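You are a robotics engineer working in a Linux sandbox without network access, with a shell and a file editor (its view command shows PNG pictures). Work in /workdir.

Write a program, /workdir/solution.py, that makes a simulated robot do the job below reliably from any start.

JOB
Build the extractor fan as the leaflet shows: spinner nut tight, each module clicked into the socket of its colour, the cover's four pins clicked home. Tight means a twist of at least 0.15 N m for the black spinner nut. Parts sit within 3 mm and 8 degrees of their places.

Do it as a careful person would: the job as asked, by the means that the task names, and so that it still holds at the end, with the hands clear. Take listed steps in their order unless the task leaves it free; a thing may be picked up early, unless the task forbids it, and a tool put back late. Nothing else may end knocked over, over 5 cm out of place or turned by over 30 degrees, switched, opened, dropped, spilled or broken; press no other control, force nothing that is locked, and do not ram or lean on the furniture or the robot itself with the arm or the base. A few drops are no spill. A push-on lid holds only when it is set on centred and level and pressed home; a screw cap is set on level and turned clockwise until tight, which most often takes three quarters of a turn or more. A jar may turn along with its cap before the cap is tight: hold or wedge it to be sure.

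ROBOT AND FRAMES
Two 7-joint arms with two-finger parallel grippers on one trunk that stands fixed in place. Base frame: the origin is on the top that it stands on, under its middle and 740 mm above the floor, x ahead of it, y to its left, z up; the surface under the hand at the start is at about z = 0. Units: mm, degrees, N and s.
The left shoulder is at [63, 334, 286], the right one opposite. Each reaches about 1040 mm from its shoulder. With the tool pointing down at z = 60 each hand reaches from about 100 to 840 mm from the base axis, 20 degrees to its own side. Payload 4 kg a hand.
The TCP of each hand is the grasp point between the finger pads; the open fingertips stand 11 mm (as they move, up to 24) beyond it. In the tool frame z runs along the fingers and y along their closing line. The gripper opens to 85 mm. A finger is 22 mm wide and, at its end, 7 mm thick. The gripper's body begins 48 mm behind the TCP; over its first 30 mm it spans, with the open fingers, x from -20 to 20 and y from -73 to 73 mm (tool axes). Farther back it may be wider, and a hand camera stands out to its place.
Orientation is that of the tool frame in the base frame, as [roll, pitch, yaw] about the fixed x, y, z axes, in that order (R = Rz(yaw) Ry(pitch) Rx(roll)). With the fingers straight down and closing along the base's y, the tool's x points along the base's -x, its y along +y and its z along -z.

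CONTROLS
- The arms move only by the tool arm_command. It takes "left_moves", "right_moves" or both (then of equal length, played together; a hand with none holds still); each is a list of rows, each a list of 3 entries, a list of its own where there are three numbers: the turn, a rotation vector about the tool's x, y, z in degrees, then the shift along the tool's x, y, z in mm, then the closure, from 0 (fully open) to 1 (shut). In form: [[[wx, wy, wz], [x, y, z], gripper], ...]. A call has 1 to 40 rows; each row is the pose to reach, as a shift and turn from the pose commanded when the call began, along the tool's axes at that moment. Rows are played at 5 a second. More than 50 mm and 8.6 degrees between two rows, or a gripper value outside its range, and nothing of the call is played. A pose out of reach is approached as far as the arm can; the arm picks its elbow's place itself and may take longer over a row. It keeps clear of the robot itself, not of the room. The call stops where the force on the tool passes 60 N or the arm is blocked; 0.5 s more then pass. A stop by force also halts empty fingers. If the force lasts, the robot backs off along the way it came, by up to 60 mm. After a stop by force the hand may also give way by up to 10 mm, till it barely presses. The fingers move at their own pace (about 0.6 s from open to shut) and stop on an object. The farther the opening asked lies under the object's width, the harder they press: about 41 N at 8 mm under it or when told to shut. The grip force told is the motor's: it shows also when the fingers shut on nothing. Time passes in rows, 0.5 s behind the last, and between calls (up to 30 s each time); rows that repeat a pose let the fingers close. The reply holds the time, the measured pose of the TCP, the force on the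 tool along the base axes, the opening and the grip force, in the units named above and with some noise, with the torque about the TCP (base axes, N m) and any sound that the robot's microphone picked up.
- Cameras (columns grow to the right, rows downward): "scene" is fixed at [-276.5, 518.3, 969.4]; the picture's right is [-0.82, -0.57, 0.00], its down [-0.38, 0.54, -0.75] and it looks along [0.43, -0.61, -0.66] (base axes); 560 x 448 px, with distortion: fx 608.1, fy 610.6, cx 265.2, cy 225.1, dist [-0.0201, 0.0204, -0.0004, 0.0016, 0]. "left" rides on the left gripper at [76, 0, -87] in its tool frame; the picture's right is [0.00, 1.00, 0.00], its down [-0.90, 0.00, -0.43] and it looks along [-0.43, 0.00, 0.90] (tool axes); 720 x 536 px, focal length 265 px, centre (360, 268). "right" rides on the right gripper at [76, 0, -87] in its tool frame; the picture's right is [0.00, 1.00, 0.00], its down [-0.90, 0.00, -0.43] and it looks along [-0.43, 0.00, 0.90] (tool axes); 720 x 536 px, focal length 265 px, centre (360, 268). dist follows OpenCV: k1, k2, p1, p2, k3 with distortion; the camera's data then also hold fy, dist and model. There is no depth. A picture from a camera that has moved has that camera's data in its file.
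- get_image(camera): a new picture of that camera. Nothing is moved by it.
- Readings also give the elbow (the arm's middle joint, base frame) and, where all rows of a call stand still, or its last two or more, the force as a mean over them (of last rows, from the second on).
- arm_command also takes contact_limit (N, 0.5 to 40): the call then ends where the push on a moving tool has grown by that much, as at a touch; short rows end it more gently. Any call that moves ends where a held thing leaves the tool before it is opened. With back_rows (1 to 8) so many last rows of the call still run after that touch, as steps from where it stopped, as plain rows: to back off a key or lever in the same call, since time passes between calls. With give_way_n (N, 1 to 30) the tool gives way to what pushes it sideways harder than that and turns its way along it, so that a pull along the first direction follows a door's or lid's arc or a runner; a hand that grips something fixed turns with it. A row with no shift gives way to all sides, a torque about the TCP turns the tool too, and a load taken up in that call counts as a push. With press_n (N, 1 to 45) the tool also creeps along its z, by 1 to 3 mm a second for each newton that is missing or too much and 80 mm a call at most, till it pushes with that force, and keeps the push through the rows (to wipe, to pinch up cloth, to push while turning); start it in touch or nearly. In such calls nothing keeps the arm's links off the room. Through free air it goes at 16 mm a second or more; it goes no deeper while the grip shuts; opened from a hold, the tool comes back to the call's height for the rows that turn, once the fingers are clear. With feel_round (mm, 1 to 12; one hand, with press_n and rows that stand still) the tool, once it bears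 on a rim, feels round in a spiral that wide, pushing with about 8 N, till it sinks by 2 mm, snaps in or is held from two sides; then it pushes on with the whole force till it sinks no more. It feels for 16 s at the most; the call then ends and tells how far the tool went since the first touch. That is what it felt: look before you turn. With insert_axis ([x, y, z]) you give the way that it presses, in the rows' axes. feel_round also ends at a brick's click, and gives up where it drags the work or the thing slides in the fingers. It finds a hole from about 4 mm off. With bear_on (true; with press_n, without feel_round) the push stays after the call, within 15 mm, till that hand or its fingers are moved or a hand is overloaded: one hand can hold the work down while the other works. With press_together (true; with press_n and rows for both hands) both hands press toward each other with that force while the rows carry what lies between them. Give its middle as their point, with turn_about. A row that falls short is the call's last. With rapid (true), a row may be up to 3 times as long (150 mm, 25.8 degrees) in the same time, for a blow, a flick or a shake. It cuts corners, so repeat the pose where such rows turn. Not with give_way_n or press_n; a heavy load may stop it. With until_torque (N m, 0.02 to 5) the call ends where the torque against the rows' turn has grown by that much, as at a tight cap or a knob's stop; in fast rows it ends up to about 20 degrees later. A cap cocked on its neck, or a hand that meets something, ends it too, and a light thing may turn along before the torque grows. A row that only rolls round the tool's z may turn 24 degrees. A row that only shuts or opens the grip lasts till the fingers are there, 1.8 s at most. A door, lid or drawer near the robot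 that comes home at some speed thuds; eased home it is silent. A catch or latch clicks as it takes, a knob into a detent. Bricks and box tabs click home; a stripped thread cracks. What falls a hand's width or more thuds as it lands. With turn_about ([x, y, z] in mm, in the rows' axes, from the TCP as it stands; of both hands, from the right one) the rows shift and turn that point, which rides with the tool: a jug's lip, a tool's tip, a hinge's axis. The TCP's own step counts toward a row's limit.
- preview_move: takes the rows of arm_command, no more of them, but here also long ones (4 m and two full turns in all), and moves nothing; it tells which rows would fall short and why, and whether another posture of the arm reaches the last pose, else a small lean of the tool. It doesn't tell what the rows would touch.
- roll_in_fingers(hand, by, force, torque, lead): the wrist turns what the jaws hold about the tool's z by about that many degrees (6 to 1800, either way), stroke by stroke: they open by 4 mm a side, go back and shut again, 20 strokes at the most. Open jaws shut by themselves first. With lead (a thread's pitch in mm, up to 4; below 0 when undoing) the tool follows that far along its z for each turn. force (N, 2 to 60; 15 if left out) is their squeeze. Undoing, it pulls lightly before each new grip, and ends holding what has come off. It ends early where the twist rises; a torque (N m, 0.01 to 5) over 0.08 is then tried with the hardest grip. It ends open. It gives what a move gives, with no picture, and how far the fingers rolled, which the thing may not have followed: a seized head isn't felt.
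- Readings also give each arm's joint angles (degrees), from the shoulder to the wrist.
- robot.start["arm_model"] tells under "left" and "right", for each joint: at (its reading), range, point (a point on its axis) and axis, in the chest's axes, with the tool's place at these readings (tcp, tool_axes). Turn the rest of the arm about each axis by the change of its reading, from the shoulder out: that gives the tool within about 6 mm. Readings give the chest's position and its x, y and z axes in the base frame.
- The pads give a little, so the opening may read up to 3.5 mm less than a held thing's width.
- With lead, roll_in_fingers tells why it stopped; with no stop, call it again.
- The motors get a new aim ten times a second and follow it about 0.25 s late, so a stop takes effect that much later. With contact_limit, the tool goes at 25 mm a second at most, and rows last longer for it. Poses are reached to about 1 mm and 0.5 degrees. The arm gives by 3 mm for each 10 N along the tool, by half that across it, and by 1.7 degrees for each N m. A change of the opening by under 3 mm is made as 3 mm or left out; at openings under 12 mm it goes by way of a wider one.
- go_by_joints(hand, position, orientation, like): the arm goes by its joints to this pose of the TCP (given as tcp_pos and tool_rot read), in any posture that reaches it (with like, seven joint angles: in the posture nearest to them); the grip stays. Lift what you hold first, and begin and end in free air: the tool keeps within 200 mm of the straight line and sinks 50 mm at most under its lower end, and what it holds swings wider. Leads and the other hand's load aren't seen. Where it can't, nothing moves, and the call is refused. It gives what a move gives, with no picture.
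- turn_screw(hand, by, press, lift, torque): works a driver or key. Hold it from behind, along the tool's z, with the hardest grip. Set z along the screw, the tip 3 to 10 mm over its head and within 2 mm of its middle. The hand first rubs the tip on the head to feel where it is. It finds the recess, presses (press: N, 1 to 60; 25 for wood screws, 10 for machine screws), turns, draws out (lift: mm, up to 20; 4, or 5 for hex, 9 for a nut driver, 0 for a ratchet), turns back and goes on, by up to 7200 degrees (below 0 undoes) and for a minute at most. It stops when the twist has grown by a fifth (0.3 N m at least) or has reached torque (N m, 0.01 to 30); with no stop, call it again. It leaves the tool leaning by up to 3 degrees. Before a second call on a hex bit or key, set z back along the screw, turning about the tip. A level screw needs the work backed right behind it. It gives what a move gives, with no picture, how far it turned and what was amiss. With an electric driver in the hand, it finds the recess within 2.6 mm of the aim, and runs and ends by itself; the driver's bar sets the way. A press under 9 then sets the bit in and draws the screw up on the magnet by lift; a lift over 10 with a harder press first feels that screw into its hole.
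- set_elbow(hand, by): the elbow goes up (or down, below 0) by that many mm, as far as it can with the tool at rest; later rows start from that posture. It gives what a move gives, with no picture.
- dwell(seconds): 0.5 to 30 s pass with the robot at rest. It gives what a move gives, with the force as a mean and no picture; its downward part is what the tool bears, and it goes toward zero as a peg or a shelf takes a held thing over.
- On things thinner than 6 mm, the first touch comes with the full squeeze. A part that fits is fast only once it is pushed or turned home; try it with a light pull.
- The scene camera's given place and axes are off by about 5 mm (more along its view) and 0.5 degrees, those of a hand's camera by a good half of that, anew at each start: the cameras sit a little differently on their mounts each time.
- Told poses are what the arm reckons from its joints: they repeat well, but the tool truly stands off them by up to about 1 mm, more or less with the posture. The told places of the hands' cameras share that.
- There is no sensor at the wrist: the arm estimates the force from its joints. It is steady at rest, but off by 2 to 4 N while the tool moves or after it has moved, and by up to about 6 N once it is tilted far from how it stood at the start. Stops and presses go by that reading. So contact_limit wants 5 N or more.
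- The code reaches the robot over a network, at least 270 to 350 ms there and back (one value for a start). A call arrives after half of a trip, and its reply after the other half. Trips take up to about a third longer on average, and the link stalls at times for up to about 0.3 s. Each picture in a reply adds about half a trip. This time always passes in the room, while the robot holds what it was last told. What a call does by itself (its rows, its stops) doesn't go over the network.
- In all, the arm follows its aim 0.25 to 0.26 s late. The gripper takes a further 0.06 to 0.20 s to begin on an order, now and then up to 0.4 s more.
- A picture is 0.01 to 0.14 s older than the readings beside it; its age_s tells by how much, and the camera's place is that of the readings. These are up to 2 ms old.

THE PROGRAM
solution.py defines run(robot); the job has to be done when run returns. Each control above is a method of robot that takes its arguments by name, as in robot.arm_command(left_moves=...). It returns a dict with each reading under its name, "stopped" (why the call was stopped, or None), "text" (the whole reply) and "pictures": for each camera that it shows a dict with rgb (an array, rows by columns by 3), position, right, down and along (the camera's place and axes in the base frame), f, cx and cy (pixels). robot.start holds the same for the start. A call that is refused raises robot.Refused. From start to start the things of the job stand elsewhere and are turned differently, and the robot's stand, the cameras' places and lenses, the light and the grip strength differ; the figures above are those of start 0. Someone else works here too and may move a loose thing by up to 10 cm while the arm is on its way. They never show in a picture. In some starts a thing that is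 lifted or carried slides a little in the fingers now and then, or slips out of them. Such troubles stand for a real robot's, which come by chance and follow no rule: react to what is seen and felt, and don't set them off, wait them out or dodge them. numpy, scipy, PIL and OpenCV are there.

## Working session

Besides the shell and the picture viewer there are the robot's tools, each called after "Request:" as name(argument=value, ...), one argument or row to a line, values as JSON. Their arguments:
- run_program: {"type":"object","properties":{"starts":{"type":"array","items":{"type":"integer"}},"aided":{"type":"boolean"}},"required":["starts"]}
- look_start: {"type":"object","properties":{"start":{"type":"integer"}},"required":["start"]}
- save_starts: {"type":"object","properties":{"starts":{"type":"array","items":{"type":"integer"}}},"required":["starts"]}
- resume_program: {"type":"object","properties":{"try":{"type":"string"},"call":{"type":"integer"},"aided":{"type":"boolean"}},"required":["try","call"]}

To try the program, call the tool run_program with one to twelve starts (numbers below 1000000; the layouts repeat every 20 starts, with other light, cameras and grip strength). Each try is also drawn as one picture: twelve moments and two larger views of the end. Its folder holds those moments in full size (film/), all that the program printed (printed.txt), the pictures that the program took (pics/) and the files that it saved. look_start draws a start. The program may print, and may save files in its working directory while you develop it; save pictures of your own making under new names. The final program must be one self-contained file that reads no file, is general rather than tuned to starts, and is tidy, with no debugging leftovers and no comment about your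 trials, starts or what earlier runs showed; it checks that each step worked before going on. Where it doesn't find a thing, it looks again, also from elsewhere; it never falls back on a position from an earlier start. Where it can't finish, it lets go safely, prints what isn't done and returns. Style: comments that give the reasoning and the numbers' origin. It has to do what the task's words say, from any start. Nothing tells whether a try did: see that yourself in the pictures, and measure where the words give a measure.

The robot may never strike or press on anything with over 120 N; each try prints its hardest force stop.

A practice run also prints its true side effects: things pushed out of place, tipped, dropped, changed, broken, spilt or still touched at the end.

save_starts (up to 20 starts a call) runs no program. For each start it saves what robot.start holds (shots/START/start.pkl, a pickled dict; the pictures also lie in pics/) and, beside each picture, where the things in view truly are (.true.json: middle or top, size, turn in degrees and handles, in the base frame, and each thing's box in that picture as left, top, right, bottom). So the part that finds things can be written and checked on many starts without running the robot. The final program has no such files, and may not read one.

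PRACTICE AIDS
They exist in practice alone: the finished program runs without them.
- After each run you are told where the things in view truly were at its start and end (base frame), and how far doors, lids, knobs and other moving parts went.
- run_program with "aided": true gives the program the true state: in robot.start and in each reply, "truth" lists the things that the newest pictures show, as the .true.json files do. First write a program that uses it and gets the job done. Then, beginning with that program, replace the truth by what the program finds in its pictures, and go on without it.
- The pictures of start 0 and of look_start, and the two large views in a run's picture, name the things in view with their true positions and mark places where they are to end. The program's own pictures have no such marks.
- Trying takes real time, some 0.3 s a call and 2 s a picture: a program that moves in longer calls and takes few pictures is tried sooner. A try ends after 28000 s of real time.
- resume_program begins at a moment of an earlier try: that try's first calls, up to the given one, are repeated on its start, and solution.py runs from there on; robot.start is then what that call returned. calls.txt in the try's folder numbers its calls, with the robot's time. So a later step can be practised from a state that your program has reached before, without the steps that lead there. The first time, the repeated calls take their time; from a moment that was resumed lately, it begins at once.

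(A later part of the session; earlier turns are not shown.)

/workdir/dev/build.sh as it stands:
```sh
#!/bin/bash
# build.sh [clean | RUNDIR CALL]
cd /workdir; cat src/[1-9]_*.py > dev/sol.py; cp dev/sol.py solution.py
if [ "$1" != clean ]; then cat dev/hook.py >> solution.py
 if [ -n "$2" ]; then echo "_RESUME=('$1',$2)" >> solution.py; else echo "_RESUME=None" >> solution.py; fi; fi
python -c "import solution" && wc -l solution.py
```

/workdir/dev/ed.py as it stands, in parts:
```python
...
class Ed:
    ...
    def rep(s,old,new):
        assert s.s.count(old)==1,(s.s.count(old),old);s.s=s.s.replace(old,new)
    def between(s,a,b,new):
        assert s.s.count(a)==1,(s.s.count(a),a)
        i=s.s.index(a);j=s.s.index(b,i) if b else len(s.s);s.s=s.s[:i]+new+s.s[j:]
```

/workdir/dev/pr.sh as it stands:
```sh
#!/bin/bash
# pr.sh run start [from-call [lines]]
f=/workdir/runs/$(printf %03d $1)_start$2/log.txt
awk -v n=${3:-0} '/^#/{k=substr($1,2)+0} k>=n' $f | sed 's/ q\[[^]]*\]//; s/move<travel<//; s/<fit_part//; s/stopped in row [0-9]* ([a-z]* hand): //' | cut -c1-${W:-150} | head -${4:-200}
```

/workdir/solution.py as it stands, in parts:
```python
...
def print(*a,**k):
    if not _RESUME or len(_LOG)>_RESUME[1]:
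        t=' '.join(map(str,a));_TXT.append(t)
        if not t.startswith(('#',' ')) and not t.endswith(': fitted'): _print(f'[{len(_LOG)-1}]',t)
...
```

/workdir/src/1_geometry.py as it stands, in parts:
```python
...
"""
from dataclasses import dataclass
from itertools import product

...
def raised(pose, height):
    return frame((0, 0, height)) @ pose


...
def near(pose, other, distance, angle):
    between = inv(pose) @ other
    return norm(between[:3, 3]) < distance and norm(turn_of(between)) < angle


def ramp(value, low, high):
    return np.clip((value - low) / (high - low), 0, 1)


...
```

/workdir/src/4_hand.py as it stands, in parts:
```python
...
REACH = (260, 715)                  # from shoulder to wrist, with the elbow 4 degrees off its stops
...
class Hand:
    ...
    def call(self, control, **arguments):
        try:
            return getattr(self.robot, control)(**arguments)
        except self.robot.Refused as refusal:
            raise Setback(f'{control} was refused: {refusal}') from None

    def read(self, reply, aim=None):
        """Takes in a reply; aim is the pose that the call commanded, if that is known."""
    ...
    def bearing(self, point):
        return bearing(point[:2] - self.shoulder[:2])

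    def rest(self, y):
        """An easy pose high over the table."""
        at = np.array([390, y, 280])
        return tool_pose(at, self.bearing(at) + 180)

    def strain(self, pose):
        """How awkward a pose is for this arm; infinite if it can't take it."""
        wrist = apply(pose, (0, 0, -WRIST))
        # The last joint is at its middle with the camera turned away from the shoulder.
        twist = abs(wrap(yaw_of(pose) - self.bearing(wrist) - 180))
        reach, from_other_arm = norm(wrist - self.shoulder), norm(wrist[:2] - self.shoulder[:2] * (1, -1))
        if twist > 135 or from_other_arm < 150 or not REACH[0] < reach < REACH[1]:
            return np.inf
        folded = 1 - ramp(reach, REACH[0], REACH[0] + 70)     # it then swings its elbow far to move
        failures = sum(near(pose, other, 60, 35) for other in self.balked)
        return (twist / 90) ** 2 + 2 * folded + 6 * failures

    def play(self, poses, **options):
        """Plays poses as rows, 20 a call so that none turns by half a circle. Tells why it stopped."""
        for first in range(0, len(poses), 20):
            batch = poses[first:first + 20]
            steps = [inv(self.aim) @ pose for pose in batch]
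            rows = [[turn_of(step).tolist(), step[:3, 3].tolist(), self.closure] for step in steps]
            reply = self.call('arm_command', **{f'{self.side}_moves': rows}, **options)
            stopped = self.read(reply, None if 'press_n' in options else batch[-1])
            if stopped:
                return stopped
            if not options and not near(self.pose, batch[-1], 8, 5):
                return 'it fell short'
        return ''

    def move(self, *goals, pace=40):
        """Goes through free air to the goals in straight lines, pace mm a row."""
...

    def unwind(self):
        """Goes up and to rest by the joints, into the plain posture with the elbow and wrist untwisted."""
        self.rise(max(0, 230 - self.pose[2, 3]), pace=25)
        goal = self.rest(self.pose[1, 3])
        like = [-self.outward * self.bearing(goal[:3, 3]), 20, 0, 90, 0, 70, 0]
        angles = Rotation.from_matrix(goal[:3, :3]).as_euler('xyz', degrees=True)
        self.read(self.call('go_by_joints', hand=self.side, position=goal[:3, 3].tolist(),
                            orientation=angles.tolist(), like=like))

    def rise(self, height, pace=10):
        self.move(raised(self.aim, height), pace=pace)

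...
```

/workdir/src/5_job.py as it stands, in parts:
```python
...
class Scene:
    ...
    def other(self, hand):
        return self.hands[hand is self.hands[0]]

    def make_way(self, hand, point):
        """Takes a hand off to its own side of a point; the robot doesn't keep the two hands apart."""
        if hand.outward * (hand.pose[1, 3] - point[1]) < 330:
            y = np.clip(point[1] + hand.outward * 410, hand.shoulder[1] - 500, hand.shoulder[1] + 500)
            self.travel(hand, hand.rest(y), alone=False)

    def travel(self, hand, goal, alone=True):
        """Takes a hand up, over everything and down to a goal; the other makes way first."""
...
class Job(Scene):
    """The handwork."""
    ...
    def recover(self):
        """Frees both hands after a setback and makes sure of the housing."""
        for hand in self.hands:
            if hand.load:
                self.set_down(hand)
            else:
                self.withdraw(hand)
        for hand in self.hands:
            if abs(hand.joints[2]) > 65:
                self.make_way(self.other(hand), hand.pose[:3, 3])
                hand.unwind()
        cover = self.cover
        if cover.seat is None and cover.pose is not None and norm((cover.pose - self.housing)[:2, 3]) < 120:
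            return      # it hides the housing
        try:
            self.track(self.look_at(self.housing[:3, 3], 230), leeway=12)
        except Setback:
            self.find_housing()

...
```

```bash
cd /workdir; sed -i 's/printf %03d \$1/printf %03d $((10#$1))/' dev/pr.sh; awk '/^#/{k=substr($1,2)+0} k>=326' runs/025_start25/log.txt | cut -c1-330 | head -40; echo; awk '/^#/{k=substr($1,2)+0} k>=346 && k<366' runs/025_start26/log.txt | cut -c1-330
```

```text
#326 782.8 l move<travel<press [200.5, -208.6, 153.2] y88 w0.0 F[1.2, 1.1, -1.5] q[70, 42, -10, 75, 8, 64, 11]  
      true grey push pi [198.0, -209.0, 95.0] yaw -63.0 tilt 2
   fit track COVER n327 sup 0.93 shown 0.66 at [ 264.3 -211.2   51. ] yaw -2.1 tilt 0.1 moved [-0.2 -0.2  0.3]
#328 784.6 l move<press<fit_part [199.3, -209.1, 142.2] y88 w0.0 F[0.3, 1.2, -0.9] q[70, 42, -10, 76, 8, 62, 11]  
#329 788.2 l lower<press<fit_part [200.1, -209.1, 131.1] y88 w0.0 F[0.8, 0.5, -2.0] q[70, 43, -10, 77, 8, 61, 11] 22 heard: snap stopped in row 14 (left hand): touch
#330 789.8 l move<rise<press [199.8, -208.6, 156.9] y88 w0.0 F[0.8, 1.1, -2.0] q[70, 41, -11, 75, 8, 64, 11]  
pin 3: fitted
#331 792.1 l move<travel<look_at [222.1, -339.6, 155.6] y71 w0.0 F[0.3, 2.6, -0.5] q[67, 55, -17, 50, 9, 68, 30]  
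   recognised pin 4 n332 at [ 199.3 -400.4   11.1] yaw 3.0 tilt 0
#333 794.1 l move<travel<take [201.6, -392.7, 149.8] y77 w32.0 F[1.6, 2.5, -1.5] q[74, 64, -14, 31, 9, 77, 22]  left hand out of reach, approached as far as the arm can: row 3 (row 3: the arm would meet the other arm; short by 8.0 mm and 1.0 degrees)
pin 4: the left hand did not arrive: it fell short
#334 796.8 l move<travel<look_at [251.1, -173.7, 194.0] y111 w32.0 F[1.2, 1.1, -0.3] q[65, 37, -8, 76, 5, 67, -3]  
   fit track COVER n335 sup 0.98 shown 0.79 at [ 264.4 -210.8   50.7] yaw -2.2 tilt 0.1 moved [ 0.1  0.4 -0.3]
#336 800.2 l move<travel<look_at [219.4, -340.7, 155.0] y71 w32.0 F[1.1, 0.9, 0.4] q[67, 55, -18, 50, 10, 68, 29]  
   recognised pin 4 n337 at [ 199.4 -400.1   11.1] yaw -2.1 tilt 0
#338 805.6 l move<travel<take [212.6, -359.1, 152.9] y123 w32.0 F[1.0, 0.4, -1.1] q[66, 73, -75, 30, 70, 94, -38]  left hand out of reach, approached as far as the arm can: row 9 (row 9: the arm would meet the other arm; short by 1.0 mm and 4.0 degrees)
pin 4: the left hand did not arrive: it fell short
#339 807.4 l move<rise<unwind [213.5, -359.1, 230.7] y123 w32.0 F[-0.4, 0.4, -1.0] q[74, 69, -72, 12, 69, 103, -27]  
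pin 4: go_by_joints was refused: it found no way there; nothing moved
#340 808.9 l move<rise<unwind [213.5, -359.1, 230.3] y123 w32.0 F[-0.5, 0.4, -1.0] q[74, 69, -72, 12, 69, 103, -27]  
pin 4: go_by_joints was refused: it found no way there; nothing moved
#341 810.4 l move<rise<unwind [213.5, -359.1, 230.3] y123 w32.0 F[-0.4, 0.3, -0.9] q[74, 69, -72, 12, 69, 103, -27]  
pin 4: go_by_joints was refused: it found no way there; nothing moved
#342 811.9 l move<rise<unwind [213.5, -359.1, 230.3] y123 w32.0 F[-0.4, 0.4, -1.0] q[74, 69, -72, 12, 69, 103, -27]  
pin 4: go_by_joints was refused: it found no way there; nothing moved
#343 813.4 l move<rise<unwind [213.5, -359.1, 230.3] y123 w32.0 F[-0.4, 0.3, -1.0] q[74, 69, -72, 12, 69, 103, -27]  
pin 4: go_by_joints was refused: it found no way there; nothing moved
#344 814.9 l move<rise<unwind [213.5, -359.1, 230.3] y123 w32.0 F[-0.4, 0.5, -0.9] q[74, 69, -72, 12, 69, 103, -27]  
pin 4: go_by_joints was refused: it found no way there; nothing moved
#345 816.3 l move<rise<unwind [213.5, -359.1, 230.3] y123 w32.0 F[-0.4, 0.3, -0.9] q[74, 69, -72, 12, 69, 103, -27]  
pin 4: go_by_joints was refused: it found no way there; nothing moved
#346 820.6 l raise_elbow<travel<make_way [213.5, -359.1, 230.3] y123 w32.0 F[-0.4, 0.4, -0.9] q[74, 69, -72, 12, 69, 103, -27]  left hand out of reach, approached as far as the arm can: row 1
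#347 825.3 l move<travel<make_way [388.6, 199.7, 281.6] y158 w32.0 F[0.3, 1.4, -1.3] q[-31, 50, -106, 101, 48, 95, -56]  
Not fitted: pin 4.
real 1658 cpu 17 fitted 11

#346 817.6 l lower<press<fit_part [201.8, -207.8, 131.7] y88 w0.0 F[1.7, -0.1, -0.9] q[64, 44, -20, 77, 16, 62, 6] 22 heard: snap stopped in row 14 (left hand): touch
#347 819.2 l move<rise<press [201.7, -207.4, 157.8] y88 w0.0 F[0.6, 1.2, -0.3] q[64, 42, -21, 75, 15, 65, 6]  
pin 3: fitted
#348 821.4 r move<travel<make_way [390.3, -751.4, 276.5] y128 w32.0 F[-0.8, -0.5, 0.6] q[-40, 33, 22, 68, -12, 81, 9]  
#349 823.6 l move<travel<look_at [221.3, -340.4, 155.2] y71 w0.0 F[-0.1, 0.6, -0.9] q[64, 56, -26, 50, 17, 69, 26]  
      true grey push pi [200.0, -208.0, 91.0] yaw -18.0 tilt 1
   recognised pin 4 n350 at [ 201.3 -400.3   11.2] yaw -0.9 tilt 0
#351 825.5 l raise_elbow<travel<take [221.1, -340.6, 155.7] y71 w0.0 F[0.1, -0.2, -1.5] q[67, 55, -20, 50, 11, 68, 29]  left hand out of reach, approached as far as the arm can: row 1
#352 826.9 l move<travel<take [204.3, -391.4, 149.5] y74 w32.0 F[-0.3, 0.0, -1.6] q[73, 64, -18, 30, 12, 78, 26]  left hand out of reach, approached as far as the arm can: row 3 (row 3: the arm would meet the other arm; short by 9.0 mm and 0.0 degrees)
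pin 4: the left hand did not arrive: it fell short
#353 829.5 l move<travel<look_at [251.4, -172.5, 193.9] y111 w32.0 F[1.2, 0.1, -0.5] q[63, 36, -10, 77, 6, 67, -5]  
      true grey push pi [200.0, -208.0, 91.0] yaw -18.0 tilt 1
   fit track COVER n354 sup 0.96 shown 0.79 at [ 266.1 -210.5   50.8] yaw -2.4 tilt 0.2 moved [-0.  -0.  -0.2]
#355 832.8 l move<travel<make_way [389.5, 9.4, 278.7] y136 w32.0 F[0.6, 0.6, -1.3] q[41, 22, -4, 84, 1, 74, 0]  
#356 836.1 r move<travel<look_at [202.9, -401.4, 171.3] y154 w32.0 F[0.1, -0.9, 0.3] q[-18, 8, 10, 131, -1, 60, 3]  
      true grey push pi [200.0, -208.0, 91.0] yaw -18.0 tilt 1
   recognised pin 4 n357 at [ 201.1 -401.4   11.2] yaw 1.1 tilt 0
#358 839.2 l move<travel<make_way [389.5, 200.1, 277.8] y158 w32.0 F[1.4, 1.1, 0.3] q[26, 8, 5, 103, -1, 68, 2]  
#359 841.0 r move<travel<take [204.3, -402.9, 80.0] y151 w32.5 F[-1.7, 1.0, 0.2] q[-21, 24, 10, 138, -6, 39, 7]  
      true grey push pi [200.0, -208.0, 91.0] yaw -18.0 tilt 1
   fit take PIN_IN_RACK n360 sup 0.91 shown 1.00 at [ 200.9 -401.4   10.7] yaw 1.6 tilt 0.0 moved [-0.2  0.1 -0.5]
   fit take PIN_IN_RACK n360 sup 0.91 shown 1.00 at [ 201.1 -401.5   10.7] yaw 1.7 tilt 0.0 moved [ 0.2 -0.1  0. ]
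#361 842.9 r move<take<fit_part [204.8, -403.3, 71.5] y152 w32.0 F[-1.8, -0.3, 1.0] q[-21, 26, 9, 139, -6, 36, 7]  
#362 844.5 r lower<take<fit_part [205.1, -403.1, 56.5] y152 w32.0 F[-1.6, -0.5, -1.5] q[-21, 29, 9, 139, -7, 33, 8] 7 
#363 846.1 r open_to<take<fit_part [205.1, -403.1, 56.4] y152 w17.9 F[-1.6, -0.3, -0.7] q[-21, 29, 9, 139, -7, 32, 8]  
#364 847.9 r move<rise<take [204.7, -403.2, 78.4] y152 w17.9 F[-0.9, 1.0, 0.6] q[-20, 24, 10, 138, -6, 38, 7]  
#365 851.0 r move<travel<set_in [268.2, -275.3, 170.1] y-167 w17.9 F[-0.2, -0.9, -1.2] q[7, 15, -8, 122, 1, 63, -3]  
```

View /workdir/runs/025_start25/film.png

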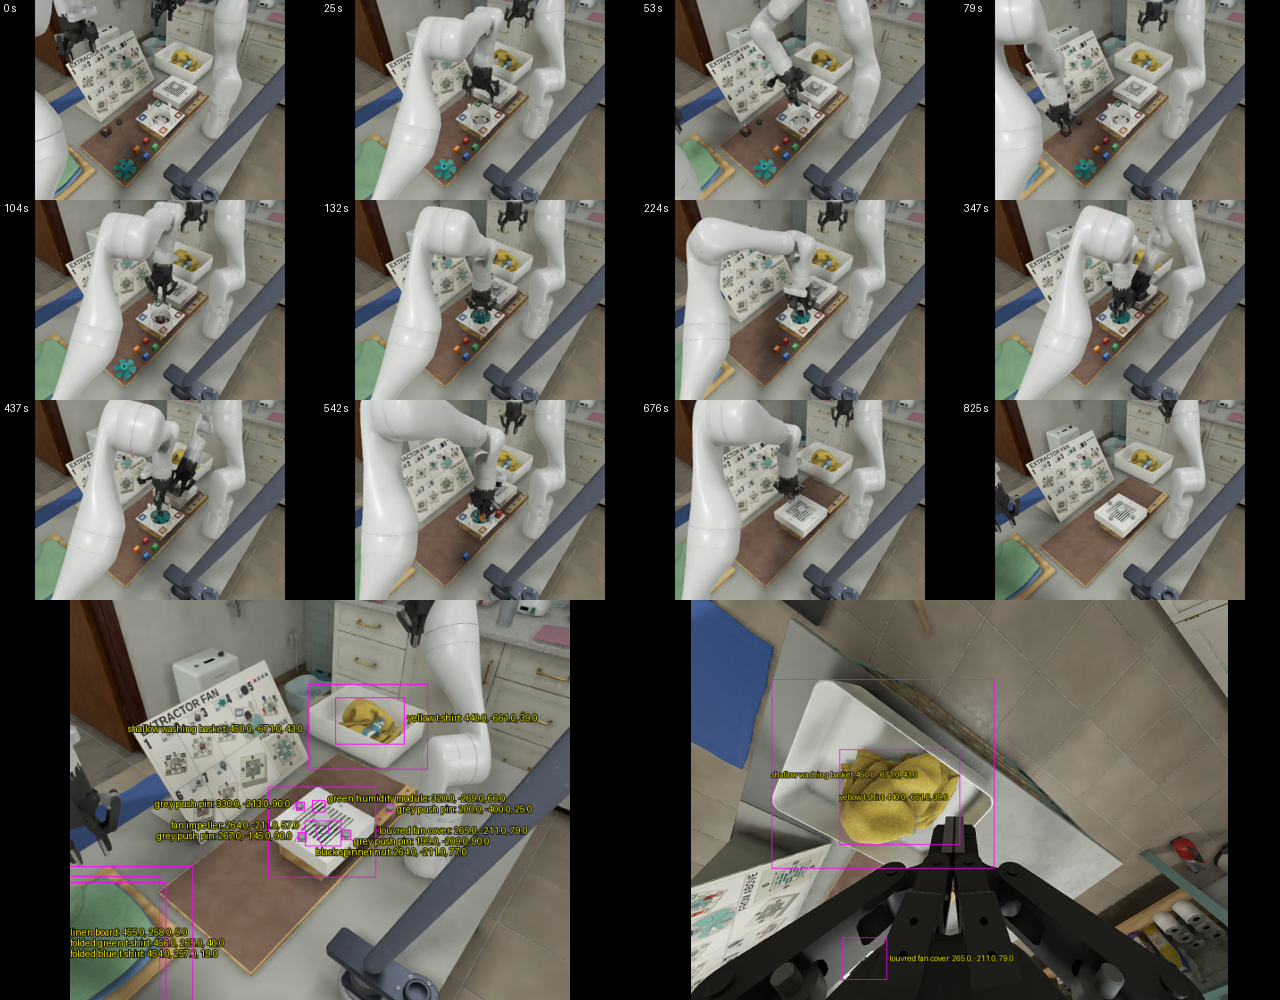

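```bash
cd /workdir; cat dev/ed.py; cat dev/off.py; cat dev/kin.py | head -60
```

```text
"""tiny editing helpers"""
class Ed:
    def __init__(s,name): s.p='/workdir/src/'+name;s.s=open(s.p).read()
    def __enter__(s): return s
    def __exit__(s,t,*a):
        if t is None: open(s.p,'w').write(s.s)
    def rep(s,old,new):
        assert s.s.count(old)==1,(s.s.count(old),old);s.s=s.s.replace(old,new)
    def between(s,a,b,new):
        assert s.s.count(a)==1,(s.s.count(a),a)
        i=s.s.index(a);j=s.s.index(b,i) if b else len(s.s);s.s=s.s[:i]+new+s.s[j:]
"""offline helpers"""
import sys,glob,json,pickle,os
sys.path.insert(0,'/workdir/dev')
import numpy as np,cv2
import sol
from sol import *
from common import save,grid,crop
def rundir(run,st='*'): return glob.glob(f'/workdir/runs/{run:03d}_start{st}')[0]
def pics(run,st='*'):
    out=[]
    for f in sorted(glob.glob(rundir(run,st)+'/pics/*.png'),key=lambda f:int(os.path.basename(f).split('_')[0])):
        if os.path.basename(f).startswith('000'): continue
        p=json.load(open(f[:-4]+'.json'));p['rgb']=cv2.imread(f)[...,::-1].copy();p['side']=f[:-4].split('_')[-1];out.append(p)
    return out
CAM=frame(CAMERA);a=np.arcsin(0.43);CAM[:3,:3]=np.transpose([[0,1,0],[-np.cos(a),0,-np.sin(a)],[-np.sin(a),0,np.cos(a)]])
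def mkview(p,mount=np.eye(4),width=85):
    v=View(p,np.eye(4),[]);tool=v.pose@inv(CAM);v.tool=tool
    v.hides=[(Shape([('plain',c) for c in finger_corners(width)]),tool)];v.pose=v.pose@mount
    return v
def draw(v,things,k=4,box=None,others=(),reach=2):
    pts=np.vstack([v.pixels(apply(w,s.corners)) for s,w in things])
    if box is None:
        box=[*np.maximum(pts.min(0)-15,0).astype(int),*np.minimum(pts.max(0)+15,(720,536)).astype(int)]
    im=crop(np.uint8(v.rgb),box,k).copy()
    for s,w in things:
        P,o,st,sh=v.visible_outline(s,w,others)
        if len(P)==0: continue
        off,ok,_=v.edges(P,o,st,reach)
        for q,f,c in zip((v.pixels(P)-box[:2]+0.5)*k-0.5,off,ok):
            cv2.circle(im,tuple(np.round(q).astype(int).tolist()),1,(0,255,0) if c and abs(f)<1 else (255,0,255) if c else (255,255,0),-1)
    return im
def show(m): return f"sup {m.support:.2f} shown {m.shown:.2f} at {m.pose[:3,3].round(1)} yaw {yaw_of(m.pose):.1f} tilt {tilt_of(m.pose):.1f} mount {m.mount[:3,3].round(1)} {turn_of(m.mount).round(2)}"
def cost_of(shape,groups,leeway=(2,2,0,0,0,2)):
    tot=[]
    for pose,views,oth in groups:
        m=fit(shape,pose,views,leeway,(3,2),oth)
        for v in views:
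            p,o,s,_=v.visible_outline(shape,m.pose,oth)
            if len(p)<10: continue
            off,ok,_=v.edges(p,o,s,2.5)
            tot.append(np.where(ok,np.log1p((off/0.6)**2),2).mean())
    return np.mean(tot)
def descend(make,x,groups,steps=(1,0.5,0.25),leeway=(2,2,0,0,0,2),free=None):
    x=dict(x);best=cost_of(make(**x),groups,leeway);print('start',round(best,3))
    for st in steps:
        for _ in range(3):
            ch=False
            for k in free or x:
                for d in (st,-st):
                    while True:
                        y={**x,k:x[k]+d};c=cost_of(make(**y),groups,leeway)
                        if c<best-1e-3: best,x,ch=c,y,True
                        else: break
            if not ch: break
        print(st,round(best,3),x)
    return x
def log(run,start=None):
    d=glob.glob(f'/workdir/runs/{run:03d}_start{start if start is not None else "*"}')[0]
    L=pickle.load(open(d+'/x_log.pkl','rb'))
    fs=[f for f in sorted(glob.glob(d+'/pics/*.png'),key=lambda f:int(os.path.basename(f).split('_')[0])) if not os.path.basename(f).startswith('000')]
    k=0
    for m,kw,rep in L[1:]:
        for c,p in rep['pictures'].items():
            if 'file' in p: continue
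            assert fs[k].endswith(c+'.png'),(fs[k],c)
            p['file']=fs[k];k+=1
    return L
def pic(L,n):
    (c,p),=L[n][2]['pictures'].items()
    return {**p,'rgb':cv2.imread(p['file'])[...,::-1].copy(),'side':c}
def view_at(L,n,mount=np.eye(4),tint=None):
    p=pic(L,n);c=p['side']
    rep=next(r for _,_,r in L[n::-1] if c+'_tcp_pos' in r)
    v=mkview(p,mount,rep[c+'_grip_width'])
    if tint is not None: v.tint=tint
    return v
class Done(BaseException): pass
class Replay:
    replay=True
    class Refused(Exception): pass
    def __init__(s,L,stop=None): s.L=L;s.n=0;s.start=L[0][2];s.stop=stop or len(L)-1
    def __getattr__(s,k):
        def f(**kw):
            s.n+=1
            if s.n>s.stop: raise Done()
            m,kw0,rep=s.L[s.n]
            if m!=k: print('DIVERGED at',s.n,m,k);raise Done()
            if rep['pictures']: p=pic(s.L,s.n);rep={**rep,'pictures':{p['side']:p}}
            return rep
        return f
def job_at(L,stop=None):
    j=Job(Replay(L,stop))
    try: j.build()
    except Done: pass
    except Setback as e: print('setback',e)
    return j

def tint_of(v):
    logs=np.log(v.rgb[:FINGER_ROW].reshape(-1,3)+12);logs=logs[logs.max(1)<np.log(260)]
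    b=logs[logs.mean(1)>np.median(logs.mean(1))];return np.median(b-b.mean(1,keepdims=True),axis=0)
TRUE={'motor':(415,-10,9),'impeller':(227,60,9),'nut':(415,-90,9),'blue module':(195,-28,9),'green module':(195,-84,9),'orange module':(245,-28,9),'red module':(245,-84,9),'cover':(331,-420,9),'pin 1':(201,-355,11),'pin 2':(201,-400,11),'pin 3':(201,-445,11),'pin 4':(201,-490,11)}
def shots():
    for s in sorted(map(int,os.listdir('/workdir/shots'))):
        st=pickle.load(open(f'/workdir/shots/{s}/start.pkl','rb'))
        for c in ('left','right'):
            v=mkview(st['pictures'][c]);v.tint=tint_of(v);v.name=f'{s}{c[0]}';yield v
def inview(v,p,m=10):
    u=v.pixels(np.array(p,float));return m<u[0]<720-m and m<u[1]<FINGER_ROW-m
import numpy as np
from scipy.spatial.transform import Rotation as Rot
class Kin:
    def __init__(s,start,name):
        m=start['arm_model'][name];c=np.array(start['chest position']);A=np.array(start['chest axes']).T
        s.at=np.array(m['at']);s.rng=np.array(m['range']);s.pt=np.array(m['point'])@A.T+c
        s.ax=np.array(m['axis'])@A.T;s.ax/=np.linalg.norm(s.ax,axis=1)[:,None]
        s.tcp=A@np.array(m['tcp'])+c;s.R0=Rot.from_matrix(A@np.array(m['tool_axes']).T).as_matrix()
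    def fk(s,q):
        R=np.eye(3);t=np.zeros(3);P=[];A=[]
        Rs=Rot.from_rotvec(s.ax*np.radians(q-s.at)[:,None]).as_matrix()
        for i in range(7):
            P.append(R@s.pt[i]+t);A.append(R@s.ax[i])
            t=t+R@(s.pt[i]-Rs[i]@s.pt[i]);R=R@Rs[i]
        return R@s.tcp+t,R@s.R0,np.array(P),np.array(A)
    def ik(s,p,R,q,n=100):
        q=np.array(q,float)
        for _ in range(n):
            x,Rx,P,A=s.fk(q)
            e=np.r_[p-x,300*Rot.from_matrix(R@Rx.T).as_rotvec()]
            if np.linalg.norm(e)<0.2: break
            e*=min(1,60/np.linalg.norm(e))
            J=np.vstack([np.cross(A,x-P).T,300*A.T])
            free=np.ones(7,bool)
            for _ in range(3):
                Jf=J*free
                d=np.degrees(Jf.T@np.linalg.solve(Jf@Jf.T+100*np.eye(6),e))
                bad=((q+d<s.rng[:,0])|(q+d>s.rng[:,1]))&free
                if not bad.any():break
                free&=~bad
            q=np.clip(q+d,s.rng[:,0],s.rng[:,1])
        x,Rx,P,A=s.fk(q)
        return q,np.linalg.norm(np.r_[p-x,300*Rot.from_matrix(R@Rx.T).as_rotvec()])
```

```bash
cd /workdir/dev; python - <<'E'
from ed import Ed
with Ed('1_geometry.py') as e:
    e.rep("from dataclasses import dataclass\n","from contextlib import suppress\nfrom dataclasses import dataclass\n")
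with Ed('4_hand.py') as e:
    e.between("        folded = 1 - ramp","    def play(",'''        folded = 1 - ramp(reach, REACH[0], REACH[0] + 70)     # it then swings its elbow far to move
        crowded = 1 - ramp(from_other_arm, 150, 200)
        failures = sum(near(pose, other, 60, angle) for other in self.balked for angle in (35, 181))
        return (twist / 90) ** 2 + 2 * folded + 3 * crowded + 3 * failures

''')
    e.between("    def unwind(self):","    def rise(",'''    def unwind(self):
        """Goes by the joints into the plain posture for its pose, with the elbow up."""
        like = [-self.outward * self.bearing(self.pose[:3, 3]), 20, 0, 90, 0, 70, 0]
        angles = Rotation.from_matrix(self.pose[:3, :3]).as_euler('xyz', degrees=True)
        self.read(self.call('go_by_joints', hand=self.side, position=self.pose[:3, 3].tolist(),
                            orientation=angles.tolist(), like=like))

''')
with Ed('5_job.py') as e:
    e.rep('''                self.make_way(self.other(hand), hand.pose[:3, 3])
                hand.unwind()
''','''                with suppress(Setback):     # the work can go on with a twisted arm, only less well
                    self.travel(hand, raised(hand.rest(hand.shoulder[1]), 100))
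                    hand.unwind()
''')
E
cd ..; dev/build.sh; cat >> solution.py <<'E'
def _run(robot):
    j=Job(robot)
    for h in j.hands:
        j.travel(h,h.rest(h.shoulder[1]-h.outward*300))
        h.read(h.call('set_elbow',hand=h.side,by=-200));print('low',h.joints)
        h.read(h.call('set_elbow',hand=h.side,by=-200));print('low',h.joints)
        try:
            j.travel(h,raised(h.rest(h.shoulder[1]),100));print('rest',h.joints)
            h.read(h.call('set_elbow',hand=h.side,by=-200));print('low',h.joints)
            h.read(h.call('set_elbow',hand=h.side,by=-200));print('low',h.joints)
            h.unwind();print('unwound',h.joints,h.pose[:3,3])
            h.move(raised(h.aim,-50));print('after',h.joints,h.pose[:3,3])
        except Setback as e: print(e)
E
```

```text
1460 solution.py
```

Request:
run_program(
  starts=[25],
  aided=true,
)

```text
start 25: the program ran to its end; ended at 64 s after 21 calls; force stops 0; side effects: none; picture: runs/026_start25/film.png
truly, at the start (base frame, mm): fan motor middle [415.0, -10.0, 42.0], turned -90.0 degrees; fan impeller middle [227.0, 60.0, 21.0], turned -90.0 degrees; louvred fan cover middle [331.0, -420.0, 38.0], turned -90.0 degrees; black spinner nut middle [415.0, -90.0, 17.0], turned -90.0 degrees; blue timer module middle [195.0, -28.0, 22.0], turned -90.0 degrees; green humidity module middle [195.0, -84.0, 22.0], turned -90.0 degrees; orange terminal module middle [245.0, -28.0, 22.0], turned -90.0 degrees; red fuse module middle [245.0, -84.0, 22.0], turned -90.0 degrees; grey push pin middle [201.0, -355.0, 25.0], turned -90.0 degrees; grey push pin middle [201.0, -400.0, 25.0], turned -90.0 degrees; grey push pin middle [201.0, -445.0, 25.0], turned -90.0 degrees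; grey push pin middle [201.0, -490.0, 25.0], turned -90.0 degrees; extractor fan leaflet middle [593.0, -246.0, 133.0], turned -88.0 degrees; yellow t-shirt middle [440.0, -661.0, 39.0], its own corners (two of the hem, then the upper outer ends) [[433.0, -742.0, 6.0], [417.0, -666.0, 5.0], [539.0, -647.0, 5.0], [365.0, -720.0, 7.0]], the middle of its top edge [495.0, -570.0, 6.0], 18% lying open; fan housing middle [265.0, -210.0, 49.0], turned -90.0 degrees; brown work board middle [315.0, -210.0, 25.0], turned -90.0 degrees
truly, at the end (base frame, mm): fan motor middle [415.0, -10.0, 42.0], turned -90.0 degrees; fan impeller middle [227.0, 60.0, 21.0], turned -90.0 degrees; louvred fan cover middle [331.0, -420.0, 38.0], turned -90.0 degrees; black spinner nut middle [415.0, -90.0, 17.0], turned -90.0 degrees; blue timer module middle [195.0, -28.0, 22.0], turned -90.0 degrees; green humidity module middle [195.0, -84.0, 22.0], turned -90.0 degrees; orange terminal module middle [245.0, -28.0, 22.0], turned -90.0 degrees; red fuse module middle [245.0, -84.0, 22.0], turned -90.0 degrees; grey push pin middle [201.0, -355.0, 25.0], turned -90.0 degrees; grey push pin middle [201.0, -400.0, 25.0], turned -90.0 degrees; grey push pin middle [201.0, -445.0, 25.0], turned -90.0 degrees; grey push pin middle [201.0, -490.0, 25.0], turned -90.0 degrees; folded green t-shirt middle [456.0, 265.0, 40.0], turned -89.0 degrees; folded blue t-shirt middle [454.0, 257.0, 19.0], turned -91.0 degrees; extractor fan leaflet middle [593.0, -246.0, 133.0], turned -88.0 degrees; fan housing middle [265.0, -210.0, 49.0], turned -90.0 degrees
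[3] low [85.6, 61.4, 113.1, 88.5, -59.9, 110.9, 56.8]
[4] low [83.7, 65.5, 118.3, 88.4, -63.4, 116.2, 59.7]
[6] rest [81.6, 6.9, 92.4, 92.5, -7.0, 87.8, 11.3]
[7] low [53.3, 50.8, 129.1, 92.2, -42.8, 117.5, 65.8]
[8] low [53.3, 50.6, 129.0, 92.2, -42.7, 117.5, 65.8]
[9] unwound [-4.2, 2.3, -4.1, 90.5, 0.1, 87.1, 0.4] [390.3 329.9 381.2]
[10] after [-4.2, 3.2, -4.1, 98.9, 0.2, 77.9, 0.3] [389.8 329.7 330.5]
[14] low [85.9, 61.1, 112.7, 88.5, -59.6, 110.3, 56.5]
[15] low [83.4, 66.1, 119.1, 88.4, -63.9, 116.9, 60.0]
[17] rest [80.3, 7.9, 92.4, 92.3, -7.8, 88.2, 12.3]
[18] low [53.9, 50.0, 128.2, 92.1, -42.2, 116.7, 64.5]
[19] low [53.9, 49.9, 128.1, 92.1, -42.2, 116.7, 64.5]
[20] unwound [-0.5, 2.4, -0.3, 90.6, 0.1, 87.3, 0.1] [ 389.9 -330.1  380.4]
[21] after [-0.6, 3.4, -0.4, 98.8, 0.1, 78.2, 0.1] [ 389.9 -329.9  330. ]
[21] real 74 cpu 0 fitted 0
```

```bash
cd /workdir; dev/build.sh
```

```text
1460 solution.py
```

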